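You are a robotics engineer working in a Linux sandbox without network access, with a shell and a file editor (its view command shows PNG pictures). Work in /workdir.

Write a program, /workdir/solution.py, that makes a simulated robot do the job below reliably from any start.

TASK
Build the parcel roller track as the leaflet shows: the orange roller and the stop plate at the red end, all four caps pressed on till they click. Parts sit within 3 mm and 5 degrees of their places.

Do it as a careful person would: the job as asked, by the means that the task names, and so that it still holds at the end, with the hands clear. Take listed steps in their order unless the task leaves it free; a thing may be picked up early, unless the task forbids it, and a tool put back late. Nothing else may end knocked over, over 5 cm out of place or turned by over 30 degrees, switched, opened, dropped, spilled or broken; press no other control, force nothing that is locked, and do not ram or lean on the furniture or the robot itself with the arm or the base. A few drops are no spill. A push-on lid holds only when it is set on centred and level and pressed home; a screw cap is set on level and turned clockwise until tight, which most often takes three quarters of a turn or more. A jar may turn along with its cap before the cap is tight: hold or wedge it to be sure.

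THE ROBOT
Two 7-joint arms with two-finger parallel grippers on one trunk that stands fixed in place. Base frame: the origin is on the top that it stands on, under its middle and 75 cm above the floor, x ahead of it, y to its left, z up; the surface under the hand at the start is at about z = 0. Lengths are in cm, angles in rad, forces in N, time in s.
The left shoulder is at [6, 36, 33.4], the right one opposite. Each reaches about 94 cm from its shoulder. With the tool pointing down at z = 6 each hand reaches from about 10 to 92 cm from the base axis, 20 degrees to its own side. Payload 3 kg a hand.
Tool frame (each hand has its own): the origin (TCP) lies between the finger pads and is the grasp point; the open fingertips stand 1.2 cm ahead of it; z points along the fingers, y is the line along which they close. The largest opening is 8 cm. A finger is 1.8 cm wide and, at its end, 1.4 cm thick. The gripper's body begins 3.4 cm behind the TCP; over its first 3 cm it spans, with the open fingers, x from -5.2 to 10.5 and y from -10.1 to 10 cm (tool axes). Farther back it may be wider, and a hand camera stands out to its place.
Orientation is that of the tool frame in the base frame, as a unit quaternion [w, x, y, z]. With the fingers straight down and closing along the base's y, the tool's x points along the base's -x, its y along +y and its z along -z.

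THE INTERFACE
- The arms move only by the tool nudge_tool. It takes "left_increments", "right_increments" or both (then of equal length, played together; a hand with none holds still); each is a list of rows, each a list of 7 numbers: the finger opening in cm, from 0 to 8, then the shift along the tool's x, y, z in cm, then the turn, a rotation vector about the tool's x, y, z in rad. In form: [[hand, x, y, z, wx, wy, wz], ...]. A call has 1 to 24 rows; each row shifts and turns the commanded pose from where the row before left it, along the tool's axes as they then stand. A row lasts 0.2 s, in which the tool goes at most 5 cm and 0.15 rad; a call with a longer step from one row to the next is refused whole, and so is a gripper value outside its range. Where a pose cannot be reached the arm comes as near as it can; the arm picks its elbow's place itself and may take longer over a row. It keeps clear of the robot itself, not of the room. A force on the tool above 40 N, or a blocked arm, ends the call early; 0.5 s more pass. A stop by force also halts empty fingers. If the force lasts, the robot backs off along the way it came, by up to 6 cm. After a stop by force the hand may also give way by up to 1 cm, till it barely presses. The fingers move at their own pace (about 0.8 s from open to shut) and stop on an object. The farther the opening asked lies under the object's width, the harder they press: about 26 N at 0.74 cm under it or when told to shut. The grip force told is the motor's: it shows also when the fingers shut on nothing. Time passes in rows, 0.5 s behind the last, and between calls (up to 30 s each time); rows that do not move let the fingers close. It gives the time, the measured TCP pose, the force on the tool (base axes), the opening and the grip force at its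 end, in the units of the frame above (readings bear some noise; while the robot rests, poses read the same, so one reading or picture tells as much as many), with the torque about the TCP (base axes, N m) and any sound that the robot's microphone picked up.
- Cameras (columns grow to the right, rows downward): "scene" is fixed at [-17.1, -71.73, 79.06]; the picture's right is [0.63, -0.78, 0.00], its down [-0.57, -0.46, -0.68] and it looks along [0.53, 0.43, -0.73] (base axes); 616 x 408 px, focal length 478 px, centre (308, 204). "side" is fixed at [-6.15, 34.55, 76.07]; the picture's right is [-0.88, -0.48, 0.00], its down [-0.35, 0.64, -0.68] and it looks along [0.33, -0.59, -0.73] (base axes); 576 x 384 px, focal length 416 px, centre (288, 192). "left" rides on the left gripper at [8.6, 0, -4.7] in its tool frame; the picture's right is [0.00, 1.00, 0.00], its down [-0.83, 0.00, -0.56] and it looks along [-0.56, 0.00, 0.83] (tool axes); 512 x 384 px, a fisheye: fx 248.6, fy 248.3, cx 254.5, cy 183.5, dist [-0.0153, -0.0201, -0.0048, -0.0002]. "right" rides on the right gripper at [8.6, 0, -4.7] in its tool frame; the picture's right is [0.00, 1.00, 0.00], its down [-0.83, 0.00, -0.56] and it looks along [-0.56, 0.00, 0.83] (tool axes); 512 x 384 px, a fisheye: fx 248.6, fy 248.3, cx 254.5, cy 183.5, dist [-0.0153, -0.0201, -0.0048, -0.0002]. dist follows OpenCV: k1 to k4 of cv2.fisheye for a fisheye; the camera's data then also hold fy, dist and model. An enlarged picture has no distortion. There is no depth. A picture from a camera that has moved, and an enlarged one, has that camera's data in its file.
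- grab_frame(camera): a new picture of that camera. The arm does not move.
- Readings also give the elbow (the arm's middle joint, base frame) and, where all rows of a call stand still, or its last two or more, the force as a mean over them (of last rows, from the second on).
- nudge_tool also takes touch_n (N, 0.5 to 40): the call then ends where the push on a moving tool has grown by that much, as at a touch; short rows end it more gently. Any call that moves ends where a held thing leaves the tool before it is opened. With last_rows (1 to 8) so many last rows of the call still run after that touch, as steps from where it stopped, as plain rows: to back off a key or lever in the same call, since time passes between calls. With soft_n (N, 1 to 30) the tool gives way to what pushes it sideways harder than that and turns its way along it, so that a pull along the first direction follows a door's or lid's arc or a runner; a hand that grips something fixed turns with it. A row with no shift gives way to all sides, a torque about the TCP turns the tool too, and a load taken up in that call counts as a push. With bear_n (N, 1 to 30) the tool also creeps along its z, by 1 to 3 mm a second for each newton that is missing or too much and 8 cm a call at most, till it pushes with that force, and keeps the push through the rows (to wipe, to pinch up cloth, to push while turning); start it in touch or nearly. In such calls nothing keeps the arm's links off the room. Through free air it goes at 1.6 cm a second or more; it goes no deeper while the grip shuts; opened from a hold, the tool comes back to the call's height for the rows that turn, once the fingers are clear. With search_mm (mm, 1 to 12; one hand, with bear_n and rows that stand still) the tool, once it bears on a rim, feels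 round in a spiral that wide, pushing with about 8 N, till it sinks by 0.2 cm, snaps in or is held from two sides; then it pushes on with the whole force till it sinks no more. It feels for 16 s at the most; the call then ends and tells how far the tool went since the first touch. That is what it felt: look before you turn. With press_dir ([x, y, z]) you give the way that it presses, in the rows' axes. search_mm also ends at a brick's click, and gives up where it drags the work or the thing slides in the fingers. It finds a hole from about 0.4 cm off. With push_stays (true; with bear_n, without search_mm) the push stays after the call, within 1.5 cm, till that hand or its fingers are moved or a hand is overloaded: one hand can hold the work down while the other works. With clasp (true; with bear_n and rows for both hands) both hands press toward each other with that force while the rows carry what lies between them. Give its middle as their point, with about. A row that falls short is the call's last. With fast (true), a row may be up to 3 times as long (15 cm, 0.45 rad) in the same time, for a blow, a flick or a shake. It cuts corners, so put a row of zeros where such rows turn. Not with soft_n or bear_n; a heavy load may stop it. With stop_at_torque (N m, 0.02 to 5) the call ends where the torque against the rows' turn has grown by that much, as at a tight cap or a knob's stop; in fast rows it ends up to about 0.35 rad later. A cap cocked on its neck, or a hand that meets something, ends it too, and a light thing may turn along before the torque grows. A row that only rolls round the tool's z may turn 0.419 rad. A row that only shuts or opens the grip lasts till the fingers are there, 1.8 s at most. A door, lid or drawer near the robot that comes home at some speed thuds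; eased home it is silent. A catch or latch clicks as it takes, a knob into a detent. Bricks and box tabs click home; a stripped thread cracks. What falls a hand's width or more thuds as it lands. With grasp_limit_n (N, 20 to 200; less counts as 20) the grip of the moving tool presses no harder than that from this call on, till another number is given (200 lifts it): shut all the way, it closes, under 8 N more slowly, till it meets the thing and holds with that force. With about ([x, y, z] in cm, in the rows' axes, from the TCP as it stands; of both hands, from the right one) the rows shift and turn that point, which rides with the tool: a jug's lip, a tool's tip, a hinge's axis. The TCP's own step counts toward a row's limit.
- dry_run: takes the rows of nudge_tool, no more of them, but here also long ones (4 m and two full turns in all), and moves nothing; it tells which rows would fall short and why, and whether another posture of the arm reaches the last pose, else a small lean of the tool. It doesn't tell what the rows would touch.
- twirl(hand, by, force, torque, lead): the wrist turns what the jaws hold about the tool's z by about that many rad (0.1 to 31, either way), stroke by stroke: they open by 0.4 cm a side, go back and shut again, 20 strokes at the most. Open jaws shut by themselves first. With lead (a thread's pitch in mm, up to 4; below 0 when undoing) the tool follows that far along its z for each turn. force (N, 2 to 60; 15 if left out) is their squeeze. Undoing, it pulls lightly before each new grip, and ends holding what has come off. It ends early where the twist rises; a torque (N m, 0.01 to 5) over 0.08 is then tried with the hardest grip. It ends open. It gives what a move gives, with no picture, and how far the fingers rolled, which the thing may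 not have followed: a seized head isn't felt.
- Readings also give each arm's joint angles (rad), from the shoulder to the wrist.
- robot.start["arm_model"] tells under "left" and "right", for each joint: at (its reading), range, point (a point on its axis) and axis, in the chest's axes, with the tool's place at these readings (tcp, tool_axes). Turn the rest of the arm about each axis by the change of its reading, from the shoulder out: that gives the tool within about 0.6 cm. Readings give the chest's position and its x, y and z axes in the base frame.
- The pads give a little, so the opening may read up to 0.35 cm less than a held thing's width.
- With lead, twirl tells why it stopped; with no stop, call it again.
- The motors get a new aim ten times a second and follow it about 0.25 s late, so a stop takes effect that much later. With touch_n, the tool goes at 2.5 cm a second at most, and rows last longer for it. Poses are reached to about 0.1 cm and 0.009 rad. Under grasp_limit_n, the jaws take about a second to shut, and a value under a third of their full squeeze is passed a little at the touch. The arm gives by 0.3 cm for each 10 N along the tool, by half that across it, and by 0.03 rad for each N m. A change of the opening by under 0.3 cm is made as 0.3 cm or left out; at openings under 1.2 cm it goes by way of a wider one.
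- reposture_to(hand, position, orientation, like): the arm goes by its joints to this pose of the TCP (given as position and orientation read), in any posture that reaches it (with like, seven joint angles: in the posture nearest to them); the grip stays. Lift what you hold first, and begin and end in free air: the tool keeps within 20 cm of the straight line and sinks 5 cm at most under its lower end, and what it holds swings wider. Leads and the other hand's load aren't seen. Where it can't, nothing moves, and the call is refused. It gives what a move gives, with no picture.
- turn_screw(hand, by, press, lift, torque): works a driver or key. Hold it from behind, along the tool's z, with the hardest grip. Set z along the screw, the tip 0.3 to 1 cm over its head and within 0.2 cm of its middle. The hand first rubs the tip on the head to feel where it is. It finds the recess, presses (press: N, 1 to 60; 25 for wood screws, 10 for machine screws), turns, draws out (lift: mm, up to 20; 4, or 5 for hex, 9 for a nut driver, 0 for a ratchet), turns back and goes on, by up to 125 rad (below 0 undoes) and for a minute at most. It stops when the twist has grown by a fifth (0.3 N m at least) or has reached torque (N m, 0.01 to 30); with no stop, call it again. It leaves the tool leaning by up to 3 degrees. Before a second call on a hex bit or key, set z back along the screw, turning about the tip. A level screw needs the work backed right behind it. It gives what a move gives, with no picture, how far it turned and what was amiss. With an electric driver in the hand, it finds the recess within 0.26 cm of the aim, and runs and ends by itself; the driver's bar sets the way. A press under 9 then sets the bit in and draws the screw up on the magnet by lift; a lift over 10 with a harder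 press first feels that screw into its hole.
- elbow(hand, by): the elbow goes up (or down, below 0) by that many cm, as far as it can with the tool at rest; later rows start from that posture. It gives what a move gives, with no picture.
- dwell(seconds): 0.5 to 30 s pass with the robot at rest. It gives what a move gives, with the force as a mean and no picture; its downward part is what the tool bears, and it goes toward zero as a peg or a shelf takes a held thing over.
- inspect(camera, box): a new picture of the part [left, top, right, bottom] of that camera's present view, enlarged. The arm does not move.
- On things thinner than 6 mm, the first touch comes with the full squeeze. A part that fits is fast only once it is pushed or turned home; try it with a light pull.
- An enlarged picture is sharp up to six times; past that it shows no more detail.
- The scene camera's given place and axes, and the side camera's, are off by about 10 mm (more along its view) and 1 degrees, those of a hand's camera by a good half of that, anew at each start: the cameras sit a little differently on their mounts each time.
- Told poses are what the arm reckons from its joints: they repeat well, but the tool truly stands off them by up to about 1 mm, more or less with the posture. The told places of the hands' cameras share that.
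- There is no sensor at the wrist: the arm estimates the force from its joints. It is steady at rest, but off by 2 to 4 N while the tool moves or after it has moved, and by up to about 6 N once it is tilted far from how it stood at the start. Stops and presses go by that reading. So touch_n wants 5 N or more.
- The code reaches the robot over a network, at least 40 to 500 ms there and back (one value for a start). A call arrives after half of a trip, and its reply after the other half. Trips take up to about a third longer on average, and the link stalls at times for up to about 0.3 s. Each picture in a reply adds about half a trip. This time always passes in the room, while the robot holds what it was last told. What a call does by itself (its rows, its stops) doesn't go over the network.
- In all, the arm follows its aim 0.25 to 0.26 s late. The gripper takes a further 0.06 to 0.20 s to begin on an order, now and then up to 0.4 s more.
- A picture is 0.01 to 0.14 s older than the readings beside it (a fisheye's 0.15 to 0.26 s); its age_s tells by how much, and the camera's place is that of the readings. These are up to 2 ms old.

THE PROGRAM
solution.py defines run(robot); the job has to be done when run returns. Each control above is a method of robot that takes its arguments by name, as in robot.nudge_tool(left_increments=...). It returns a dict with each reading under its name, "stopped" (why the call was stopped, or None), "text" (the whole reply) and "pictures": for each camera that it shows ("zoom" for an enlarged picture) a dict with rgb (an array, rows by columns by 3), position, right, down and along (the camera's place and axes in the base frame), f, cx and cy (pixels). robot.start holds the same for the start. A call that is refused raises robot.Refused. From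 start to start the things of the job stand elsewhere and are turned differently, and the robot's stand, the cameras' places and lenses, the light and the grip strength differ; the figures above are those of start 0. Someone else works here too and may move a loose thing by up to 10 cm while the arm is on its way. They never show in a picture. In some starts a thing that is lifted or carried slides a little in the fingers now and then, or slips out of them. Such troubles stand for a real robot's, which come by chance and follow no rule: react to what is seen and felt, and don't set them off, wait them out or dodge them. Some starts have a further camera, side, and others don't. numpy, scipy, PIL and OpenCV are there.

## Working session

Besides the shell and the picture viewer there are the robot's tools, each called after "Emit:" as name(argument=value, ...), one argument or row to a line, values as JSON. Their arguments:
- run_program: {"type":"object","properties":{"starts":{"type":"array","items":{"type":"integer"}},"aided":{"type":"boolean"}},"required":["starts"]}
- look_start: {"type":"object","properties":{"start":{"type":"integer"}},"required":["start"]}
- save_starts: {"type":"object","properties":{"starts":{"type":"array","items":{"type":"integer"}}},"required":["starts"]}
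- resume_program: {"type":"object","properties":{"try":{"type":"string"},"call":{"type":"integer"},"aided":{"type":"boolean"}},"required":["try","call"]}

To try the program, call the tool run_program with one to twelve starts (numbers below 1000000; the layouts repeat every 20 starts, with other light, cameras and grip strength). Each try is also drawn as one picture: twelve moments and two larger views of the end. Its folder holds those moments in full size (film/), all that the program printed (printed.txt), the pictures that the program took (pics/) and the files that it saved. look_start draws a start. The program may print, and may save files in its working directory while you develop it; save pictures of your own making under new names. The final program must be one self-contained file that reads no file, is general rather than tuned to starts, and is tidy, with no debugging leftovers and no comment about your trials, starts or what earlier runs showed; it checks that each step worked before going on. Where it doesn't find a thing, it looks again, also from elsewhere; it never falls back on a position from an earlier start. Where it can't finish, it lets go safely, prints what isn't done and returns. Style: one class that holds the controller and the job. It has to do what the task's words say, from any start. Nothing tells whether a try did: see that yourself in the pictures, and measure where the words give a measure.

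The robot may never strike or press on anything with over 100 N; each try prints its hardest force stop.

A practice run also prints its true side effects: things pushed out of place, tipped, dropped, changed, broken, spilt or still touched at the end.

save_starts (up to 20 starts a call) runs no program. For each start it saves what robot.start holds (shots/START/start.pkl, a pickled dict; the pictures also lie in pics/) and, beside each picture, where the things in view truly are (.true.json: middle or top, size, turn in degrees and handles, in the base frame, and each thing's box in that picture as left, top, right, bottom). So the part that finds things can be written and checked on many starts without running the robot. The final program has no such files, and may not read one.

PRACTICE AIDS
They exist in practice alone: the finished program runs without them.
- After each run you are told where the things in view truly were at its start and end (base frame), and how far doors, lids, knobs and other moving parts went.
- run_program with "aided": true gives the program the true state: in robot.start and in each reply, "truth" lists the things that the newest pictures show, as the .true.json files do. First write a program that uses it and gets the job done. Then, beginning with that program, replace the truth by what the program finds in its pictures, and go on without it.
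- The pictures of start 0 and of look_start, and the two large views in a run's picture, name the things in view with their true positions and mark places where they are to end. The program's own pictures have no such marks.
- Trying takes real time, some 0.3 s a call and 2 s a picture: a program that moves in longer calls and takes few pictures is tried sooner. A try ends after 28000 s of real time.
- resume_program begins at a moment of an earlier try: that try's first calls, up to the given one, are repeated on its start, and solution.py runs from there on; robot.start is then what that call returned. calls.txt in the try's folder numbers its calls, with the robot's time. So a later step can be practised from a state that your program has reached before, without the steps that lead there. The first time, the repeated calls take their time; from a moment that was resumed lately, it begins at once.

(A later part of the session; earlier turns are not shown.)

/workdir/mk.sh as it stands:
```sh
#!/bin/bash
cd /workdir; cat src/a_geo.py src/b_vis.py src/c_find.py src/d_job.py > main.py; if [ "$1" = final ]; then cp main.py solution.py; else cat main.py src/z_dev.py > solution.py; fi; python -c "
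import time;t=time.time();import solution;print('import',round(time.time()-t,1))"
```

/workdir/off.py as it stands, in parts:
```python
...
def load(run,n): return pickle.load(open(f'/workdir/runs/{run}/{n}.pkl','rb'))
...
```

Emit:
resume_program(
  try="048_start86",
  call=554,
)

```text
start 86: the program ran to its end; ended at 1226 s after 220 calls; force stops 0; side effects: none; picture: runs/061_start86/film.png
truly, at the start (base frame, cm): slotted rail middle [29.8, -4.0, 2.0], turned 0.0 degrees; yellow guide bar middle [34.5, 6.7, 1.7], turned 178.0 degrees; slotted rail middle [38.0, 1.1, 2.0], turned -176.0 degrees; yellow guide bar middle [28.7, 15.5, 1.7], turned 12.0 degrees; blue roller middle [22.4, -45.6, 2.1], turned -90.0 degrees; blue roller middle [22.4, -58.6, 2.1], turned -90.0 degrees; blue roller middle [37.2, -45.6, 2.1], turned -90.0 degrees; blue roller middle [37.2, -52.1, 2.1], turned -90.0 degrees; orange brake roller middle [22.4, -52.1, 2.1], turned -90.0 degrees; red stop plate middle [40.3, -13.5, 3.9], turned 0.0 degrees; green ramp middle [39.2, -33.0, 2.2], turned 0.0 degrees; push cap middle [34.8, -10.0, 1.5], turned -90.0 degrees; push cap middle [36.4, -15.9, 1.5], turned -11.0 degrees; push cap middle [34.8, -32.5, 1.5], turned -90.0 degrees; push cap middle [34.8, -38.0, 1.5], turned -90.0 degrees; track leaflet middle [55.2, -24.0, 13.3], turned -90.0 degrees
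truly, at the end (base frame, cm): slotted rail middle [17.8, -24.1, 2.8], turned 90.0 degrees; yellow guide bar middle [29.5, -23.9, 5.3], turned 90.0 degrees; slotted rail middle [29.5, -24.0, 2.8], turned 90.0 degrees; yellow guide bar middle [17.8, -24.0, 5.3], turned 90.0 degrees; blue roller middle [23.6, -15.4, 3.3], turned -90.0 degrees; blue roller middle [23.6, -19.7, 3.3], turned -90.0 degrees; blue roller middle [23.6, -24.1, 3.3], turned -90.0 degrees; blue roller middle [23.6, -28.4, 3.3], turned -90.0 degrees; orange brake roller middle [23.6, -32.7, 3.3], turned -90.0 degrees; red stop plate middle [23.6, -35.6, 4.5], turned -90.0 degrees; green ramp middle [23.6, -11.4, 3.0], turned -90.0 degrees; push cap middle [17.8, -37.4, 7.3], turned -177.0 degrees; push cap middle [17.8, -10.6, 7.3], turned 78.0 degrees; push cap middle [29.4, -37.4, 7.3], turned -130.0 degrees; push cap middle [29.4, -10.6, 7.3], turned 42.0 degrees; washcloth middle [23.0, -79.8, 2.2], its own corners [[21.9, -84.6, 0.3], [29.1, -75.8, 0.3], [19.6, -77.7, 3.9], [13.7, -86.8, 0.3]], 28% lying open
done 15 /15 locate_held #98 the part is not seen in the fingers 0.47/; pick #141 the part is no longer where it was 0.00/-64;
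```

```bash
cd /workdir && grep -v -E '^  #[0-9]+ (dry|[0-9]+s [RL]\[[0-9.-]+ [0-9.-]+ [123][0-9]\.)' runs/061_start86/log.txt | cut -c1-200 | head -75; grep -c . runs/061_start86/log.txt; python - <<'E'
import pickle
C=pickle.load(open('/workdir/runs/061_start86/calls.pkl','rb'))
for i,(n,k,o) in enumerate(C):
    if 'grasp_limit_n' in k: print(i,k['grasp_limit_n'],round(o['clock']-C[i-1][2]['clock'],1),o['right_grip_force'],o['left_grip_force'],o['right_opening'],o['left_opening'])
E
```

```text
locate_track 0.69/185 0.70/190 0.82/269 [23.61 -23.93 1.39] y-89.9 t0.2 
find_fallen cap True cap[34.36 -31.75 1.59] y139.8 t86.9 (10.8s)
survey missing [] open 1 (11.6s)
workable_plan NONE 
workable_plan NONE 
workable_plan NONE 
workable_plan NONE 
workable_plan NONE 
workable_plan NONE 
workable_plan NONE 
workable_plan right cap[34.36 -31.75 1.59] y139.8 t86.9 cost 2.5 take[34.47 -31.75 2.57][0 20 0] put[32.28 1.33 3.00][35 18 -2] hold[-0.98 -0.06 -0.03][-61 52 111] 
  #36 916s R[34.56 -31.73 8.56][0 20 0] F[1 0 1] op3.74 J[-2.0 0.0 2.1 2.8 0.1 0.7 0.1] 
  #39 919s R[34.36 -31.78 6.09][0 20 0] F[1 0 1] op3.74 J[-2.0 -0.2 2.2 2.8 0.3 0.6 -0.1] 
  #40 922s R[34.58 -31.71 2.52][0 20 -0] F[0 0 1] op3.74 J[-2.1 -0.3 2.4 2.8 0.6 0.6 -0.3] 
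  #41 924s R[34.56 -31.73 2.52][0 20 -0] F[0 -0 1] op2.28 J[-2.1 -0.3 2.4 2.8 0.6 0.6 -0.3] 
  #42 926s R[34.54 -31.79 5.05][0 20 -0] F[0 1 -1] op2.28 J[-2.0 -0.2 2.2 2.8 0.5 0.6 -0.2] 
pick True   
  #44 931s R[32.21 1.38 7.12][35 18 -2] F[-1 0 2] op2.28 J[-1.5 -0.5 2.5 2.3 0.5 0.8 -0.0] 
locate_held 0.88/100 0.89/102 0.89/102 cap[32.07 1.32 6.19] y165.5 t89.8 slid[-0.04 -0.02 0.10][-0.6 -0.2 0.0] 
  #48 935s R[32.41 1.26 4.99][34 18 -2] F[1 2 0] op2.28 J[-1.5 -0.5 2.5 2.3 0.5 0.8 -0.1] 
  #49 938s R[32.40 1.38 2.77][34 17 -2] F[0 -1 1] op2.28 J[-1.6 -0.6 2.5 2.3 0.6 0.8 -0.1] 
  #50 940s R[32.40 1.38 2.78][34 17 -2] F[0 -1 1] op3.79 J[-1.6 -0.6 2.5 2.3 0.6 0.8 -0.1] 
  #51 942s R[32.41 1.37 7.72][34 17 -2] F[-0 -0 -2] op3.79 J[-1.5 -0.5 2.4 2.3 0.5 0.9 -0.0] 
forget set_down cap[32.25 1.26 2.01] y151.1 t90.0 0.89/102 
locate_track 0.69/183 0.68/179 0.78/251 [23.65 -23.91 1.39] y-90.0 t0.2 
find_fallen cap True cap[32.43 1.29 1.66] y-179.8 t86.3 (9.4s)
survey missing [] open 1 (10.2s)
workable_plan NONE 
workable_plan NONE 
workable_plan NONE 
workable_plan right cap[32.43 1.29 1.66] y-179.8 t86.3 cost 2.3 take[32.28 1.28 2.66][-180 41 -0] put[33.11 1.26 2.69][180 -25 0] hold[-0.98 0.00 0.21][0 -45 0] (1.5s)
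  #88 1008s R[32.25 1.26 8.63][-179 41 -0] F[-1 -0 2] op3.14 J[-1.1 -0.4 2.2 2.5 -1.5 0.3 -0.6] 
  #91 1012s R[32.21 1.20 6.18][-179 41 -0] F[-1 -1 2] op3.14 J[-1.1 -0.6 2.2 2.5 -1.5 0.2 -0.5] 
  #92 1015s R[32.32 1.22 2.65][-179 41 0] F[-1 -2 3] op3.14 J[-1.2 -0.7 2.3 2.4 -1.6 0.2 -0.3] 
  #93 1016s R[32.32 1.22 2.65][-179 41 0] F[-1 -2 3] op1.82 J[-1.2 -0.7 2.3 2.4 -1.6 0.2 -0.3] 
  #94 1018s R[32.26 1.18 5.11][-179 41 0] F[-2 -1 -1] op1.82 J[-1.1 -0.6 2.2 2.5 -1.5 0.2 -0.4] 
pick True   
  #96 1023s R[33.16 1.31 6.71][180 -25 -0] F[1 1 1] op1.82 J[-1.6 -0.5 2.5 2.3 0.8 1.0 -2.9] 
!! locate_held #98 the part is not seen in the fingers 0.47/25 0.47/25 0.47/25 0.47/25 0.71/26 0.71/26
  #99 1027s R[33.14 1.30 4.75][-180 -25 0] F[-0 0 1] op1.82 J[-1.6 -0.6 2.5 2.2 0.8 1.0 -2.9] 
  #100 1030s R[33.04 1.25 2.42][-180 -25 -0] F[-0 2 0] op1.82 J[-1.6 -0.6 2.5 2.2 0.9 1.0 -3.0] 
  #101 1031s R[33.04 1.26 2.43][-180 -25 -0] F[0 2 0] op3.31 J[-1.6 -0.6 2.5 2.2 0.9 1.0 -3.0] 
  #102 1033s R[33.10 1.20 7.45][-180 -25 -0] F[-1 1 -0] op3.31 J[-1.5 -0.5 2.4 2.3 0.8 1.0 -2.9] 
forget set_down cap[32.25 1.26 2.16] y180.0 t20.0 0.71/26 
locate_track 0.70/194 0.70/191 0.79/255 [23.63 -23.95 1.39] y-90.0 t0.2 
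find_fallen cap True cap[32.44 1.39 1.53] y51.6 t0.1 (9.4s)
survey missing [] open 1 (10.4s)
workable_plan right cap[32.44 1.39 1.53] y51.6 t0.1 cost 1.7 take[32.46 1.54 2.39][82 30 0] put[29.55 -10.36 8.08][90 30 0] hold[0.15 0.00 0.86][0 30 0] (4.6s)
  #139 1101s R[32.49 1.52 8.43][82 30 0] F[2 -1 1] op3.12 J[-1.4 -0.5 2.5 2.2 0.2 1.0 -0.5] 
!! pick #141 the part is no longer where it was 0.00/-64
forget attempt cap[32.44 1.39 1.53] y51.6 t0.1 0.00/-64 
cap: the part is no longer where it was
locate_track 0.71/200 0.71/200 0.79/257 [23.62 -23.91 1.38] y-90.0 t0.2 
find_fallen cap True cap[24.60 -0.68 1.47] y27.1 t0.1 (9.2s)
survey missing [] open 1 (10.0s)
workable_plan right cap[24.60 -0.68 1.47] y27.1 t0.1 cost 2.0 take[24.68 -0.56 2.33][57 30 -0] put[29.55 -10.36 8.08][90 30 0] hold[0.15 0.00 0.86][0 30 0] (4.7s)
  #178 1167s R[24.71 -0.53 8.37][57 30 0] F[1 -0 1] op3.14 J[-1.4 -0.4 2.5 2.3 0.3 1.0 -0.2] 
  #181 1170s R[24.65 -0.57 5.81][57 30 -0] F[0 1 2] op3.14 J[-1.4 -0.5 2.5 2.3 0.4 1.0 -0.2] 
  #182 1173s R[24.58 -0.61 2.39][57 30 -0] F[2 -0 0] op3.14 J[-1.4 -0.6 2.5 2.3 0.5 1.0 -0.3] 
  #183 1174s R[24.58 -0.61 2.39][57 30 -0] F[2 -0 0] op1.92 J[-1.4 -0.6 2.5 2.3 0.5 1.0 -0.3] 
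  #184 1176s R[24.58 -0.65 4.83][57 30 -0] F[1 0 -1] op1.92 J[-1.3 -0.5 2.4 2.3 0.5 1.0 -0.3] 
pick True   
locate_held 0.94/82 0.94/82 0.94/82 cap[29.64 -8.70 9.68] y90.1 t0.3 slid[0.03 -0.05 -0.05][-0.0 0.0 0.0] 
locate_track 0.86/318 0.86/317 0.90/239 [23.70 -23.98 1.44] y-89.9 t0.2 
  #191 1185s R[29.50 -10.38 9.83][90 30 0] F[-0 1 2] op1.92 J[-1.2 -0.2 2.2 2.6 -0.2 0.8 -0.5] 
  #192 1188s R[29.47 -10.42 8.33][90 30 0] F[1 1 2] op1.92 J[-1.2 -0.3 2.2 2.6 -0.1 0.8 -0.5] stopped in row 10 (right hand): TOUCH
  #193 1190s R[29.42 -10.38 8.23][90 30 0] F[-0 -3 11] op1.92 J[-1.2 -0.3 2.2 2.6 -0.1 0.8 -0.5] heard: snap
put_on_pin True h0.08 ['snap'] 
  #194 1191s R[29.42 -10.39 8.22][90 30 0] F[2 1 1] op3.41 J[-1.2 -0.3 2.2 2.6 -0.1 0.8 -0.5] 
seated True 0.84/100 0.83/99 cap[29.55 -10.56 7.24] y90.1 t0.2 
locate_track 0.68/177 0.68/175 0.77/227 [23.64 -23.91 1.39] y-90.0 t0.2 
survey missing [] open 0 
  #217 1224s R[36.91 -65.87 41.03][-45 15 0] F[-0 0 0] op3.41 J[-2.4 0.8 2.0 2.0 -0.6 1.8 0.6] 
  #218 1226s R[36.94 -65.87 41.05][-45 15 0] F[1 -0 0] op3.41 J[-2.8 0.5 2.2 2.1 -0.3 1.6 0.3] right hand out of reach, approached as far as the arm can: row 1
The track is built.
126
41 20 1.6 19.4 0.1 2.28 7.99
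93 200 1.1 33.7 0.1 1.82 7.99
183 200 1.4 34.0 0.1 1.92 7.99
```

```bash
cd /workdir && ./mk.sh final && cp solution.py old/final_062.py && cp -r src old/src_062 && awk 'length>110' solution.py; diff old/final_048.py solution.py | grep -c '^[<>]'; tail -3 solution.py
```

```text
import 0.8
27

def run(robot):
    TrackBuilder(robot).build()
```

Emit:
run_program(
  starts=[87,88,89,90,91,92,93,94,95,96,97,98],
)

```text
start 87: the program ran to its end; ended at 1345 s after 822 calls; force stops 0; side effects: none; picture: runs/062_start87/film.png
truly, at the start (base frame, cm): slotted rail middle [29.8, -4.0, 2.0], turned 0.0 degrees; yellow guide bar middle [29.8, 6.4, 1.7], turned 0.0 degrees; slotted rail middle [29.8, 1.2, 2.0], turned 0.0 degrees; yellow guide bar middle [29.8, 11.6, 1.7], turned 0.0 degrees; blue roller middle [22.4, -45.6, 2.1], turned -90.0 degrees; blue roller middle [22.4, -58.6, 2.1], turned -90.0 degrees; blue roller middle [37.2, -45.6, 2.1], turned -90.0 degrees; blue roller middle [37.2, -52.1, 2.1], turned -90.0 degrees; orange brake roller middle [22.4, -52.1, 2.1], turned -90.0 degrees; red stop plate middle [40.3, -13.5, 3.9], turned 0.0 degrees; green ramp middle [41.6, -27.9, 2.2], turned 6.0 degrees; push cap middle [37.5, -9.7, 1.5], turned 93.0 degrees; push cap middle [36.0, -19.3, 1.5], turned -54.0 degrees; push cap middle [34.8, -32.5, 1.5], turned -90.0 degrees; push cap middle [34.8, -38.0, 1.5], turned -90.0 degrees; track leaflet middle [55.2, -24.0, 13.3], turned -90.0 degrees
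truly, at the end (base frame, cm): slotted rail middle [17.8, -24.1, 2.8], turned -90.0 degrees; yellow guide bar middle [17.8, -24.0, 5.3], turned 90.0 degrees; slotted rail middle [29.5, -24.1, 2.8], turned -90.0 degrees; yellow guide bar middle [29.5, -24.0, 5.3], turned -90.0 degrees; blue roller middle [23.6, -15.5, 3.3], turned -90.0 degrees; blue roller middle [23.6, -19.8, 3.3], turned -90.0 degrees; blue roller middle [23.6, -28.4, 3.3], turned -90.0 degrees; blue roller middle [23.6, -24.1, 3.3], turned -90.0 degrees; orange brake roller middle [23.6, -32.7, 3.3], turned -90.0 degrees; red stop plate middle [23.7, -35.7, 4.5], turned -90.0 degrees; green ramp middle [23.7, -11.4, 3.0], turned -90.0 degrees; push cap middle [29.4, -37.4, 7.3], turned 63.0 degrees; push cap middle [29.4, -10.6, 7.3], turned 8.0 degrees; push cap middle [17.8, -10.6, 7.3], turned -11.0 degrees; push cap middle [17.8, -37.4, 7.3], turned -47.0 degrees; washcloth middle [23.0, -79.8, 2.2], its own corners [[21.9, -84.6, 0.3], [29.1, -75.8, 0.3], [19.6, -77.7, 3.9], [13.7, -86.8, 0.3]], 28% lying open
ramp: the part slipped in the fingers
cap: 34 is not a number from 1 to 30
The track is built.

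start 88: the program ran to its end; ended at 803 s after 600 calls; force stops 0; side effects: none; picture: runs/062_start88/film.png
truly, at the start (base frame, cm): slotted rail middle [29.8, -4.0, 2.0], turned 0.0 degrees; yellow guide bar middle [29.8, 6.4, 1.7], turned 0.0 degrees; slotted rail middle [29.8, 1.2, 2.0], turned 0.0 degrees; yellow guide bar middle [29.8, 11.6, 1.7], turned 0.0 degrees; blue roller middle [22.4, -45.6, 2.1], turned -90.0 degrees; blue roller middle [22.4, -58.6, 2.1], turned -90.0 degrees; blue roller middle [37.2, -45.6, 2.1], turned -90.0 degrees; blue roller middle [37.2, -52.1, 2.1], turned -90.0 degrees; orange brake roller middle [22.4, -52.1, 2.1], turned -90.0 degrees; red stop plate middle [40.3, -13.5, 3.9], turned 0.0 degrees; green ramp middle [39.2, -33.0, 2.2], turned 0.0 degrees; push cap middle [37.1, -7.5, 1.5], turned 19.0 degrees; push cap middle [35.5, -19.9, 1.5], turned -60.0 degrees; push cap middle [34.3, -27.3, 1.5], turned 156.0 degrees; push cap middle [34.8, -38.0, 1.5], turned -90.0 degrees; track leaflet middle [55.2, -24.0, 13.3], turned -90.0 degrees
truly, at the end (base frame, cm): slotted rail middle [17.8, -24.1, 2.8], turned -90.0 degrees; yellow guide bar middle [17.8, -24.0, 5.3], turned 90.0 degrees; slotted rail middle [29.5, -24.0, 2.8], turned -90.0 degrees; yellow guide bar middle [29.5, -24.0, 5.3], turned -90.0 degrees; blue roller middle [23.6, -15.5, 3.3], turned -90.0 degrees; blue roller middle [23.7, -24.1, 3.3], turned -90.0 degrees; blue roller middle [23.6, -19.8, 3.3], turned -90.0 degrees; blue roller middle [23.6, -28.4, 3.3], turned -90.0 degrees; orange brake roller middle [23.6, -32.7, 3.3], turned -90.0 degrees; red stop plate middle [23.7, -35.6, 4.5], turned -90.0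 degrees; green ramp middle [23.6, -11.3, 3.0], turned -90.0 degrees; push cap middle [17.8, -37.4, 7.3], turned -90.0 degrees; push cap middle [29.4, -10.6, 7.3], turned 11.0 degrees; push cap middle [29.4, -37.4, 7.3], turned 124.0 degrees; push cap middle [17.8, -10.6, 7.3], turned 0.0 degrees; washcloth middle [23.0, -79.8, 2.2], its own corners [[21.9, -84.6, 0.3], [29.1, -75.8, 0.3], [19.6, -77.7, 3.9], [13.7, -86.8, 0.3]], 28% lying open
guide bar: the part is no longer where it was
The track is built.

start 89: the program ran to its end; ended at 959 s after 556 calls; force stops 0; side effects: none; picture: runs/062_start89/film.png
truly, at the start (base frame, cm): slotted rail middle [29.8, -4.0, 2.0], turned 0.0 degrees; yellow guide bar middle [29.8, 6.4, 1.7], turned 0.0 degrees; slotted rail middle [29.8, 1.2, 2.0], turned 0.0 degrees; yellow guide bar middle [29.8, 11.6, 1.7], turned 0.0 degrees; blue roller middle [22.4, -45.6, 2.1], turned -90.0 degrees; blue roller middle [22.4, -58.6, 2.1], turned -90.0 degrees; blue roller middle [37.2, -45.6, 2.1], turned -90.0 degrees; blue roller middle [37.2, -52.1, 2.1], turned -90.0 degrees; orange brake roller middle [22.4, -52.1, 2.1], turned -90.0 degrees; red stop plate middle [40.3, -13.5, 3.9], turned 0.0 degrees; green ramp middle [39.2, -33.0, 2.2], turned 0.0 degrees; push cap middle [35.5, -15.0, 1.5], turned -41.0 degrees; push cap middle [36.4, -20.4, 1.5], turned 85.0 degrees; push cap middle [34.8, -32.5, 1.5], turned -90.0 degrees; push cap middle [34.8, -38.0, 1.5], turned -90.0 degrees; track leaflet middle [55.2, -24.0, 13.3], turned -90.0 degrees
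truly, at the end (base frame, cm): slotted rail middle [17.8, -24.0, 2.8], turned -90.0 degrees; yellow guide bar middle [17.8, -24.0, 5.3], turned 90.0 degrees; slotted rail middle [29.5, -24.0, 2.8], turned -90.0 degrees; yellow guide bar middle [29.5, -23.9, 5.3], turned -90.0 degrees; blue roller middle [23.6, -15.4, 3.3], turned -90.0 degrees; blue roller middle [23.6, -19.7, 3.3], turned -90.0 degrees; blue roller middle [23.6, -24.0, 3.3], turned -90.0 degrees; blue roller middle [23.6, -28.3, 3.3], turned -90.0 degrees; orange brake roller middle [23.7, -32.6, 3.3], turned -90.0 degrees; red stop plate middle [23.7, -35.6, 4.5], turned -90.0 degrees; green ramp middle [23.7, -11.3, 3.0], turned -90.0 degrees; push cap middle [29.4, -37.4, 7.3], turned -72.0 degrees; push cap middle [17.8, -10.6, 7.3], turned 154.0 degrees; push cap middle [29.4, -10.6, 7.3], turned -20.0 degrees; push cap middle [17.8, -37.4, 7.3], turned -29.0 degrees; washcloth middle [23.0, -79.8, 2.2], its own corners [[21.9, -84.6, 0.3], [29.1, -75.8, 0.3], [19.6, -77.7, 3.9], [13.7, -86.8, 0.3]], 28% lying open
truly, parts that move: right drawer of the table slides from 0 (shut) to 310 (open) mm: 0 at the start, 0 to 0 on the way, 0 at the end
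The track is built.

start 90: the program ran to its end; ended at 973 s after 587 calls; force stops 0; side effects: none; picture: runs/062_start90/film.png
truly, at the start (base frame, cm): slotted rail middle [29.8, -4.0, 2.0], turned 0.0 degrees; yellow guide bar middle [29.8, 6.4, 1.7], turned 0.0 degrees; slotted rail middle [29.8, 1.2, 2.0], turned 0.0 degrees; yellow guide bar middle [29.8, 11.6, 1.7], turned 0.0 degrees; blue roller middle [22.4, -45.6, 2.1], turned -90.0 degrees; blue roller middle [22.4, -58.6, 2.1], turned -90.0 degrees; blue roller middle [37.2, -45.6, 2.1], turned -90.0 degrees; blue roller middle [37.2, -52.1, 2.1], turned -90.0 degrees; orange brake roller middle [22.4, -52.1, 2.1], turned -90.0 degrees; red stop plate middle [40.3, -13.5, 3.9], turned 0.0 degrees; green ramp middle [39.2, -33.0, 2.2], turned 0.0 degrees; push cap middle [34.8, -11.9, 1.5], turned 176.0 degrees; push cap middle [34.8, -15.5, 1.5], turned -90.0 degrees; push cap middle [34.8, -32.5, 1.5], turned -90.0 degrees; push cap middle [34.8, -38.0, 1.5], turned -90.0 degrees; track leaflet middle [55.2, -24.0, 13.3], turned -90.0 degrees
truly, at the end (base frame, cm): slotted rail middle [17.8, -24.0, 2.8], turned -90.0 degrees; yellow guide bar middle [17.8, -24.0, 5.3], turned 90.0 degrees; slotted rail middle [29.5, -24.0, 2.8], turned -90.0 degrees; yellow guide bar middle [29.5, -24.0, 5.3], turned -90.0 degrees; blue roller middle [23.7, -15.4, 3.3], turned -90.0 degrees; blue roller middle [23.6, -19.7, 3.3], turned -90.0 degrees; blue roller middle [23.7, -24.0, 3.3], turned -90.0 degrees; blue roller middle [23.6, -28.3, 3.3], turned -90.0 degrees; orange brake roller middle [23.7, -32.6, 3.3], turned -90.0 degrees; red stop plate middle [23.7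, -35.6, 4.5], turned -90.0 degrees; green ramp middle [23.7, -11.3, 3.0], turned -90.0 degrees; push cap middle [17.8, -37.4, 7.3], turned 102.0 degrees; push cap middle [17.8, -10.6, 7.3], turned -23.0 degrees; push cap middle [29.4, -37.4, 7.3], turned -129.0 degrees; push cap middle [29.4, -10.6, 7.3], turned -8.0 degrees; washcloth middle [23.0, -79.8, 2.2], its own corners [[21.9, -84.6, 0.3], [29.1, -75.8, 0.3], [19.6, -77.7, 3.9], [13.7, -86.8, 0.3]], 28% lying open
cap: the part is no longer where it was
The track is built.

start 91: the program ran to its end; ended at 1162 s after 711 calls; force stops 0; side effects: none; picture: runs/062_start91/film.png
truly, at the start (base frame, cm): slotted rail middle [29.8, -4.0, 2.0], turned 0.0 degrees; yellow guide bar middle [29.8, 6.4, 1.7], turned 0.0 degrees; slotted rail middle [29.8, 1.2, 2.0], turned 0.0 degrees; yellow guide bar middle [35.0, 14.6, 1.7], turned -6.0 degrees; blue roller middle [22.4, -45.6, 2.1], turned -90.0 degrees; blue roller middle [22.4, -58.6, 2.1], turned -90.0 degrees; blue roller middle [37.2, -45.6, 2.1], turned -90.0 degrees; blue roller middle [37.2, -52.1, 2.1], turned -90.0 degrees; orange brake roller middle [22.4, -52.1, 2.1], turned -90.0 degrees; red stop plate middle [40.3, -13.5, 3.9], turned 0.0 degrees; green ramp middle [39.2, -33.0, 2.2], turned 0.0 degrees; push cap middle [37.1, -11.1, 1.5], turned -38.0 degrees; push cap middle [34.8, -15.5, 1.5], turned -90.0 degrees; push cap middle [34.8, -32.5, 1.5], turned -90.0 degrees; push cap middle [34.8, -38.0, 1.5], turned -90.0 degrees; track leaflet middle [55.2, -24.0, 13.3], turned -90.0 degrees
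truly, at the end (base frame, cm): slotted rail middle [17.9, -24.0, 2.8], turned -90.0 degrees; yellow guide bar middle [29.5, -24.0, 5.3], turned -90.0 degrees; slotted rail middle [29.5, -24.0, 2.8], turned 90.0 degrees; yellow guide bar middle [17.8, -23.9, 5.3], turned -90.0 degrees; blue roller middle [23.8, -15.5, 3.3], turned -90.0 degrees; blue roller middle [23.7, -19.7, 3.3], turned -90.0 degrees; blue roller middle [23.8, -24.1, 3.3], turned -90.0 degrees; blue roller middle [23.8, -28.4, 3.3], turned -90.0 degrees; orange brake roller middle [23.7, -32.7, 3.3], turned -90.0 degrees; red stop plate middle [23.7, -35.6, 4.5], turned -90.0 degrees; green ramp middle [23.8, -11.4, 3.0], turned -90.0 degrees; push cap middle [17.9, -10.6, 7.3], turned 22.0 degrees; push cap middle [29.4, -37.4, 7.3], turned -124.0 degrees; push cap middle [29.5, -10.6, 7.3], turned -21.0 degrees; push cap middle [17.8, -37.4, 7.3], turned -30.0 degrees; washcloth middle [23.0, -79.8, 2.2], its own corners [[21.9, -84.6, 0.3], [29.1, -75.8, 0.3], [19.6, -77.7, 3.9], [13.7, -86.8, 0.3]], 28% lying open
rail: the part slipped in the fingers
guide bar: the part slipped in the fingers
The track is built.

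start 92: the program ran to its end; ended at 829 s after 556 calls; force stops 0; side effects: none; picture: runs/062_start92/film.png
truly, at the start (base frame, cm): slotted rail middle [29.8, -4.0, 2.0], turned 0.0 degrees; yellow guide bar middle [29.8, 6.4, 1.7], turned 0.0 degrees; slotted rail middle [29.8, 1.2, 2.0], turned 0.0 degrees; yellow guide bar middle [29.8, 11.6, 1.7], turned 0.0 degrees; blue roller middle [22.4, -45.6, 2.1], turned -90.0 degrees; blue roller middle [22.4, -58.6, 2.1], turned -90.0 degrees; blue roller middle [37.2, -45.6, 2.1], turned -90.0 degrees; blue roller middle [37.2, -52.1, 2.1], turned -90.0 degrees; orange brake roller middle [22.4, -52.1, 2.1], turned -90.0 degrees; red stop plate middle [40.3, -13.5, 3.9], turned 0.0 degrees; green ramp middle [39.2, -33.0, 2.2], turned 0.0 degrees; push cap middle [35.9, -12.4, 1.5], turned -156.0 degrees; push cap middle [35.4, -18.5, 1.5], turned -4.0 degrees; push cap middle [34.8, -32.5, 1.5], turned -90.0 degrees; push cap middle [34.8, -38.0, 1.5], turned -90.0 degrees; track leaflet middle [55.2, -24.0, 13.3], turned -90.0 degrees
truly, at the end (base frame, cm): slotted rail middle [17.7, -24.0, 2.8], turned -90.0 degrees; yellow guide bar middle [17.7, -24.0, 5.3], turned 90.0 degrees; slotted rail middle [29.5, -24.0, 2.8], turned -90.0 degrees; yellow guide bar middle [29.5, -24.0, 5.3], turned -90.0 degrees; blue roller middle [23.6, -15.4, 3.3], turned -90.0 degrees; blue roller middle [23.6, -19.7, 3.3], turned -90.0 degrees; blue roller middle [23.6, -24.0, 3.3], turned -90.0 degrees; blue roller middle [23.6, -28.3, 3.3], turned -90.0 degrees; orange brake roller middle [23.6, -32.6, 3.3], turned -90.0 degrees; red stop plate middle [23.6, -35.6, 4.5], turned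 -90.0 degrees; green ramp middle [23.7, -11.3, 3.0], turned -90.0 degrees; push cap middle [17.8, -37.4, 7.3], turned 124.0 degrees; push cap middle [17.8, -10.6, 7.3], turned 65.0 degrees; push cap middle [29.4, -37.4, 7.3], turned -130.0 degrees; push cap middle [29.4, -10.6, 7.3], turned 0.0 degrees; washcloth middle [23.0, -79.8, 2.2], its own corners [[21.9, -84.6, 0.3], [29.1, -75.8, 0.3], [19.6, -77.7, 3.9], [13.7, -86.8, 0.3]], 28% lying open
The track is built.

start 93: the program ran to its end; ended at 967 s after 674 calls; force stops 0; side effects: none; picture: runs/062_start93/film.png
truly, at the start (base frame, cm): slotted rail middle [29.8, -4.0, 2.0], turned 0.0 degrees; yellow guide bar middle [29.8, 6.4, 1.7], turned 0.0 degrees; slotted rail middle [29.8, 1.2, 2.0], turned 0.0 degrees; yellow guide bar middle [29.6, 14.4, 1.7], turned 172.0 degrees; blue roller middle [22.4, -45.6, 2.1], turned -90.0 degrees; blue roller middle [22.4, -58.6, 2.1], turned -90.0 degrees; blue roller middle [37.2, -45.6, 2.1], turned -90.0 degrees; blue roller middle [37.2, -52.1, 2.1], turned -90.0 degrees; orange brake roller middle [22.4, -52.1, 2.1], turned -90.0 degrees; red stop plate middle [40.3, -13.5, 3.9], turned 0.0 degrees; green ramp middle [39.2, -33.0, 2.2], turned 0.0 degrees; push cap middle [34.8, -10.0, 1.5], turned -90.0 degrees; push cap middle [34.2, -17.0, 1.5], turned 171.0 degrees; push cap middle [33.7, -34.5, 1.5], turned 75.0 degrees; push cap middle [34.8, -38.0, 1.5], turned -90.0 degrees; track leaflet middle [55.2, -24.0, 13.3], turned -90.0 degrees
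truly, at the end (base frame, cm): slotted rail middle [18.1, -23.9, 2.8], turned -91.0 degrees; yellow guide bar middle [29.8, -24.1, 5.3], turned 89.0 degrees; slotted rail middle [29.7, -24.1, 2.8], turned -91.0 degrees; yellow guide bar middle [18.0, -23.8, 5.3], turned 89.0 degrees; blue roller middle [24.0, -15.4, 3.3], turned -91.0 degrees; blue roller middle [24.0, -19.7, 3.3], turned -91.0 degrees; blue roller middle [24.0, -24.0, 3.3], turned -91.0 degrees; blue roller middle [23.8, -28.3, 3.3], turned -91.0 degrees; orange brake roller middle [23.7, -32.6, 3.3], turned -91.0 degrees; red stop plate middle [23.6, -35.6, 4.5], turned -91.0 degrees; green ramp middle [24.2, -11.3, 3.0], turned -91.0 degrees; push cap middle [17.8, -37.2, 7.3], turned 180.0 degrees; push cap middle [18.4, -10.4, 7.3], turned -101.0 degrees; push cap middle [30.0, -10.6, 7.3], turned 173.0 degrees; push cap middle [29.4, -37.4, 7.3], turned -91.0 degrees; washcloth middle [23.0, -79.8, 2.2], its own corners [[21.9, -84.6, 0.3], [29.1, -75.8, 0.3], [19.6, -77.7, 3.9], [13.7, -86.8, 0.3]], 28% lying open
ramp: the part lies badly in the fingers
guide bar: the part is not between the fingers
The track is built.

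start 94: the program ran to its end; ended at 845 s after 569 calls; force stops 0; side effects: none; picture: runs/062_start94/film.png
truly, at the start (base frame, cm): slotted rail middle [29.8, -4.0, 2.0], turned 0.0 degrees; yellow guide bar middle [29.8, 6.4, 1.7], turned 0.0 degrees; slotted rail middle [29.8, 1.2, 2.0], turned 0.0 degrees; yellow guide bar middle [38.8, 15.0, 1.7], turned 7.0 degrees; blue roller middle [22.4, -45.6, 2.1], turned -90.0 degrees; blue roller middle [22.4, -58.6, 2.1], turned -90.0 degrees; blue roller middle [37.2, -45.6, 2.1], turned -90.0 degrees; blue roller middle [37.2, -52.1, 2.1], turned -90.0 degrees; orange brake roller middle [22.4, -52.1, 2.1], turned -90.0 degrees; red stop plate middle [40.3, -13.5, 3.9], turned 0.0 degrees; green ramp middle [39.2, -33.0, 2.2], turned 0.0 degrees; push cap middle [34.8, -10.0, 1.5], turned -90.0 degrees; push cap middle [34.8, -15.5, 1.5], turned -90.0 degrees; push cap middle [33.7, -30.2, 1.5], turned -171.0 degrees; push cap middle [34.8, -38.0, 1.5], turned -90.0 degrees; track leaflet middle [55.2, -24.0, 13.3], turned -90.0 degrees
truly, at the end (base frame, cm): slotted rail middle [17.8, -24.0, 2.8], turned -90.0 degrees; yellow guide bar middle [17.8, -24.0, 5.3], turned 90.0 degrees; slotted rail middle [29.5, -24.0, 2.8], turned 90.0 degrees; yellow guide bar middle [29.5, -24.1, 5.3], turned 90.0 degrees; blue roller middle [23.6, -15.5, 3.3], turned -90.0 degrees; blue roller middle [23.6, -24.1, 3.3], turned -90.0 degrees; blue roller middle [23.7, -19.8, 3.3], turned -90.0 degrees; blue roller middle [23.6, -28.3, 3.3], turned -90.0 degrees; orange brake roller middle [23.7, -32.7, 3.3], turned -90.0 degrees; red stop plate middle [23.7, -35.6, 4.5], turned -90.0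 degrees; green ramp middle [23.6, -11.4, 3.0], turned -90.0 degrees; push cap middle [17.8, -37.4, 7.3], turned 170.0 degrees; push cap middle [17.8, -10.6, 7.3], turned -10.0 degrees; push cap middle [29.4, -10.6, 7.3], turned -78.0 degrees; push cap middle [29.4, -37.4, 7.3], turned -108.0 degrees; washcloth middle [23.0, -79.8, 2.2], its own corners [[21.9, -84.6, 0.3], [29.1, -75.8, 0.3], [19.6, -77.7, 3.9], [13.7, -86.8, 0.3]], 28% lying open
The track is built.

start 95: the program ran to its end; ended at 1012 s after 636 calls; force stops 0; side effects: none; picture: runs/062_start95/film.png
truly, at the start (base frame, cm): slotted rail middle [27.4, -3.3, 2.0], turned 176.0 degrees; yellow guide bar middle [29.8, 6.4, 1.7], turned 0.0 degrees; slotted rail middle [29.8, 1.2, 2.0], turned 0.0 degrees; yellow guide bar middle [32.9, 9.8, 1.7], turned 177.0 degrees; blue roller middle [22.4, -45.6, 2.1], turned -90.0 degrees; blue roller middle [22.4, -58.6, 2.1], turned -90.0 degrees; blue roller middle [37.2, -45.6, 2.1], turned -90.0 degrees; blue roller middle [37.2, -52.1, 2.1], turned -90.0 degrees; orange brake roller middle [22.4, -52.1, 2.1], turned -90.0 degrees; red stop plate middle [40.3, -13.5, 3.9], turned 0.0 degrees; green ramp middle [39.2, -33.0, 2.2], turned 0.0 degrees; push cap middle [34.0, -9.4, 1.5], turned -173.0 degrees; push cap middle [34.8, -15.5, 1.5], turned -90.0 degrees; push cap middle [33.9, -32.9, 1.5], turned -157.0 degrees; push cap middle [34.8, -38.0, 1.5], turned -90.0 degrees; track leaflet middle [55.2, -24.0, 13.3], turned -90.0 degrees
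truly, at the end (base frame, cm): slotted rail middle [17.7, -24.1, 2.8], turned -90.0 degrees; yellow guide bar middle [29.5, -24.1, 5.3], turned 90.0 degrees; slotted rail middle [29.5, -24.0, 2.8], turned 90.0 degrees; yellow guide bar middle [17.8, -24.0, 5.3], turned 90.0 degrees; blue roller middle [23.6, -15.5, 3.3], turned -90.0 degrees; blue roller middle [23.6, -24.1, 3.3], turned -90.0 degrees; blue roller middle [23.6, -19.8, 3.3], turned -90.0 degrees; blue roller middle [23.6, -28.4, 3.3], turned -90.0 degrees; orange brake roller middle [23.6, -32.7, 3.3], turned -90.0 degrees; red stop plate middle [23.6, -35.6, 4.5], turned -90.0 degrees; green ramp middle [23.6, -11.4, 3.0], turned -90.0 degrees; push cap middle [17.8, -37.4, 7.3], turned 138.0 degrees; push cap middle [17.8, -10.6, 7.3], turned -11.0 degrees; push cap middle [29.4, -37.4, 7.3], turned 163.0 degrees; push cap middle [29.4, -10.6, 7.3], turned 0.0 degrees; washcloth middle [23.0, -79.8, 2.2], its own corners [[21.9, -84.6, 0.3], [29.1, -75.8, 0.3], [19.6, -77.7, 3.9], [13.7, -86.8, 0.3]], 28% lying open
guide bar: the part is no longer where it was
The track is built.

start 96: the program ran to its end; ended at 961 s after 627 calls; force stops 0; side effects: none; picture: runs/062_start96/film.png
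truly, at the start (base frame, cm): slotted rail middle [29.8, -4.0, 2.0], turned 0.0 degrees; yellow guide bar middle [29.8, 6.4, 1.7], turned 0.0 degrees; slotted rail middle [29.8, 1.2, 2.0], turned 0.0 degrees; yellow guide bar middle [32.3, 15.3, 1.7], turned 26.0 degrees; blue roller middle [22.4, -45.6, 2.1], turned -90.0 degrees; blue roller middle [22.4, -58.6, 2.1], turned -90.0 degrees; blue roller middle [37.2, -45.6, 2.1], turned -90.0 degrees; blue roller middle [37.2, -52.1, 2.1], turned -90.0 degrees; orange brake roller middle [22.4, -52.1, 2.1], turned -90.0 degrees; red stop plate middle [40.3, -13.5, 3.9], turned 0.0 degrees; green ramp middle [39.2, -33.0, 2.2], turned 0.0 degrees; push cap middle [34.1, -11.9, 1.5], turned 5.0 degrees; push cap middle [34.2, -17.6, 1.5], turned -154.0 degrees; push cap middle [34.8, -32.5, 1.5], turned -90.0 degrees; push cap middle [34.8, -38.0, 1.5], turned -90.0 degrees; track leaflet middle [55.4, -23.1, 13.3], turned -90.0 degrees
truly, at the end (base frame, cm): slotted rail middle [17.7, -24.1, 2.8], turned -90.0 degrees; yellow guide bar middle [17.8, -24.0, 5.3], turned 90.0 degrees; slotted rail middle [29.5, -24.1, 2.8], turned -90.0 degrees; yellow guide bar middle [29.5, -24.0, 5.3], turned 90.0 degrees; blue roller middle [23.6, -15.5, 3.3], turned -90.0 degrees; blue roller middle [23.6, -19.8, 3.3], turned -90.0 degrees; blue roller middle [23.6, -24.1, 3.3], turned -90.0 degrees; blue roller middle [23.6, -28.4, 3.3], turned -90.0 degrees; orange brake roller middle [23.6, -32.7, 3.3], turned -90.0 degrees; red stop plate middle [23.7, -35.7, 4.5], turned -90.0 degrees; green ramp middle [23.6, -11.4, 3.0], turned -90.0 degrees; push cap middle [17.8, -37.4, 7.3], turned -55.0 degrees; push cap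 middle [17.8, -10.6, 7.3], turned -74.0 degrees; push cap middle [29.4, -37.4, 7.3], turned -111.0 degrees; push cap middle [29.4, -10.6, 7.3], turned 0.0 degrees; washcloth middle [23.0, -79.8, 2.2], its own corners [[21.9, -84.6, 0.3], [29.1, -75.8, 0.3], [19.6, -77.7, 3.9], [13.7, -86.8, 0.3]], 28% lying open
cap: the part is no longer where it was
cap: the part is no longer where it was
The track is built.

start 97: the program ran to its end; ended at 720 s after 562 calls; force stops 0; side effects: none; picture: runs/062_start97/film.png
truly, at the start (base frame, cm): slotted rail middle [29.8, -4.0, 2.0], turned 0.0 degrees; yellow guide bar middle [29.8, 6.4, 1.7], turned 0.0 degrees; slotted rail middle [29.8, 1.2, 2.0], turned 0.0 degrees; yellow guide bar middle [31.8, 13.5, 1.7], turned 12.0 degrees; blue roller middle [22.4, -45.6, 2.1], turned -90.0 degrees; blue roller middle [22.4, -58.6, 2.1], turned -90.0 degrees; blue roller middle [37.2, -45.6, 2.1], turned -90.0 degrees; blue roller middle [37.2, -52.1, 2.1], turned -90.0 degrees; orange brake roller middle [22.4, -52.1, 2.1], turned -90.0 degrees; red stop plate middle [40.3, -13.5, 3.9], turned 0.0 degrees; green ramp middle [39.2, -33.0, 2.2], turned 0.0 degrees; push cap middle [34.8, -10.0, 1.5], turned -90.0 degrees; push cap middle [36.6, -16.3, 1.5], turned 66.0 degrees; push cap middle [34.8, -32.5, 1.5], turned -90.0 degrees; push cap middle [33.8, -38.1, 1.5], turned -144.0 degrees; track leaflet middle [55.2, -24.0, 13.3], turned -90.0 degrees
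truly, at the end (base frame, cm): slotted rail middle [17.7, -24.0, 2.8], turned -90.0 degrees; yellow guide bar middle [29.5, -24.0, 5.3], turned -90.0 degrees; slotted rail middle [29.5, -24.0, 2.8], turned -90.0 degrees; yellow guide bar middle [17.8, -24.0, 5.3], turned 90.0 degrees; blue roller middle [23.6, -15.5, 3.3], turned -90.0 degrees; blue roller middle [23.6, -19.8, 3.3], turned -90.0 degrees; blue roller middle [23.6, -24.1, 3.3], turned -90.0 degrees; blue roller middle [23.6, -28.3, 3.3], turned -90.0 degrees; orange brake roller middle [23.7, -32.7, 3.3], turned -90.0 degrees; red stop plate middle [23.6, -35.6, 4.5], turned -90.0 degrees; green ramp middle [23.6, -11.3, 3.0], turned -90.0 degrees; push cap middle [17.8, -37.4, 7.3], turned 168.0 degrees; push cap middle [17.8, -10.6, 7.3], turned 166.0 degrees; push cap middle [29.4, -37.4, 7.3], turned -130.0 degrees; push cap middle [29.4, -10.6, 7.3], turned -55.0 degrees; washcloth middle [23.0, -79.8, 2.2], its own corners [[21.9, -84.6, 0.3], [29.1, -75.8, 0.3], [19.6, -77.7, 3.9], [13.7, -86.8, 0.3]], 28% lying open
The track is built.

start 98: the program ran to its end; ended at 755 s after 568 calls; force stops 0; side effects: none; picture: runs/062_start98/film.png
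truly, at the start (base frame, cm): slotted rail middle [29.8, -4.0, 2.0], turned 0.0 degrees; yellow guide bar middle [32.4, 7.4, 1.7], turned -174.0 degrees; slotted rail middle [29.8, 1.2, 2.0], turned 0.0 degrees; yellow guide bar middle [29.8, 11.6, 1.7], turned 0.0 degrees; blue roller middle [22.4, -45.6, 2.1], turned -90.0 degrees; blue roller middle [22.4, -58.6, 2.1], turned -90.0 degrees; blue roller middle [37.2, -45.6, 2.1], turned -90.0 degrees; blue roller middle [37.2, -52.1, 2.1], turned -90.0 degrees; orange brake roller middle [22.4, -52.1, 2.1], turned -90.0 degrees; red stop plate middle [40.3, -13.5, 3.9], turned 0.0 degrees; green ramp middle [39.2, -33.0, 2.2], turned 0.0 degrees; push cap middle [34.8, -10.0, 1.5], turned -90.0 degrees; push cap middle [34.8, -15.5, 1.5], turned -90.0 degrees; push cap middle [34.8, -32.5, 1.5], turned -90.0 degrees; push cap middle [34.1, -40.1, 1.5], turned 41.0 degrees; track leaflet middle [55.2, -24.0, 13.3], turned -90.0 degrees
truly, at the end (base frame, cm): slotted rail middle [17.8, -24.0, 2.8], turned -90.0 degrees; yellow guide bar middle [29.5, -23.9, 5.3], turned -90.0 degrees; slotted rail middle [29.5, -24.0, 2.8], turned -90.0 degrees; yellow guide bar middle [17.8, -23.9, 5.3], turned -90.0 degrees; blue roller middle [23.7, -15.4, 3.3], turned -90.0 degrees; blue roller middle [23.6, -24.0, 3.3], turned -90.0 degrees; blue roller middle [23.7, -19.7, 3.3], turned -90.0 degrees; blue roller middle [23.7, -28.3, 3.3], turned -90.0 degrees; orange brake roller middle [23.7, -32.6, 3.3], turned -90.0 degrees; red stop plate middle [23.7, -35.6, 4.5], turned -90.0 degrees; green ramp middle [23.7, -11.3, 3.0], turned -90.0 degrees; push cap middle [17.9, -37.4, 7.3], turned 170.0 degrees; push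 cap middle [29.4, -10.6, 7.3], turned -10.0 degrees; push cap middle [29.5, -37.4, 7.3], turned -109.0 degrees; push cap middle [17.8, -10.6, 7.3], turned 126.0 degrees; washcloth middle [23.0, -79.8, 2.2], its own corners [[21.9, -84.6, 0.3], [29.1, -75.8, 0.3], [19.6, -77.7, 3.9], [13.7, -86.8, 0.3]], 28% lying open
The track is built.
```

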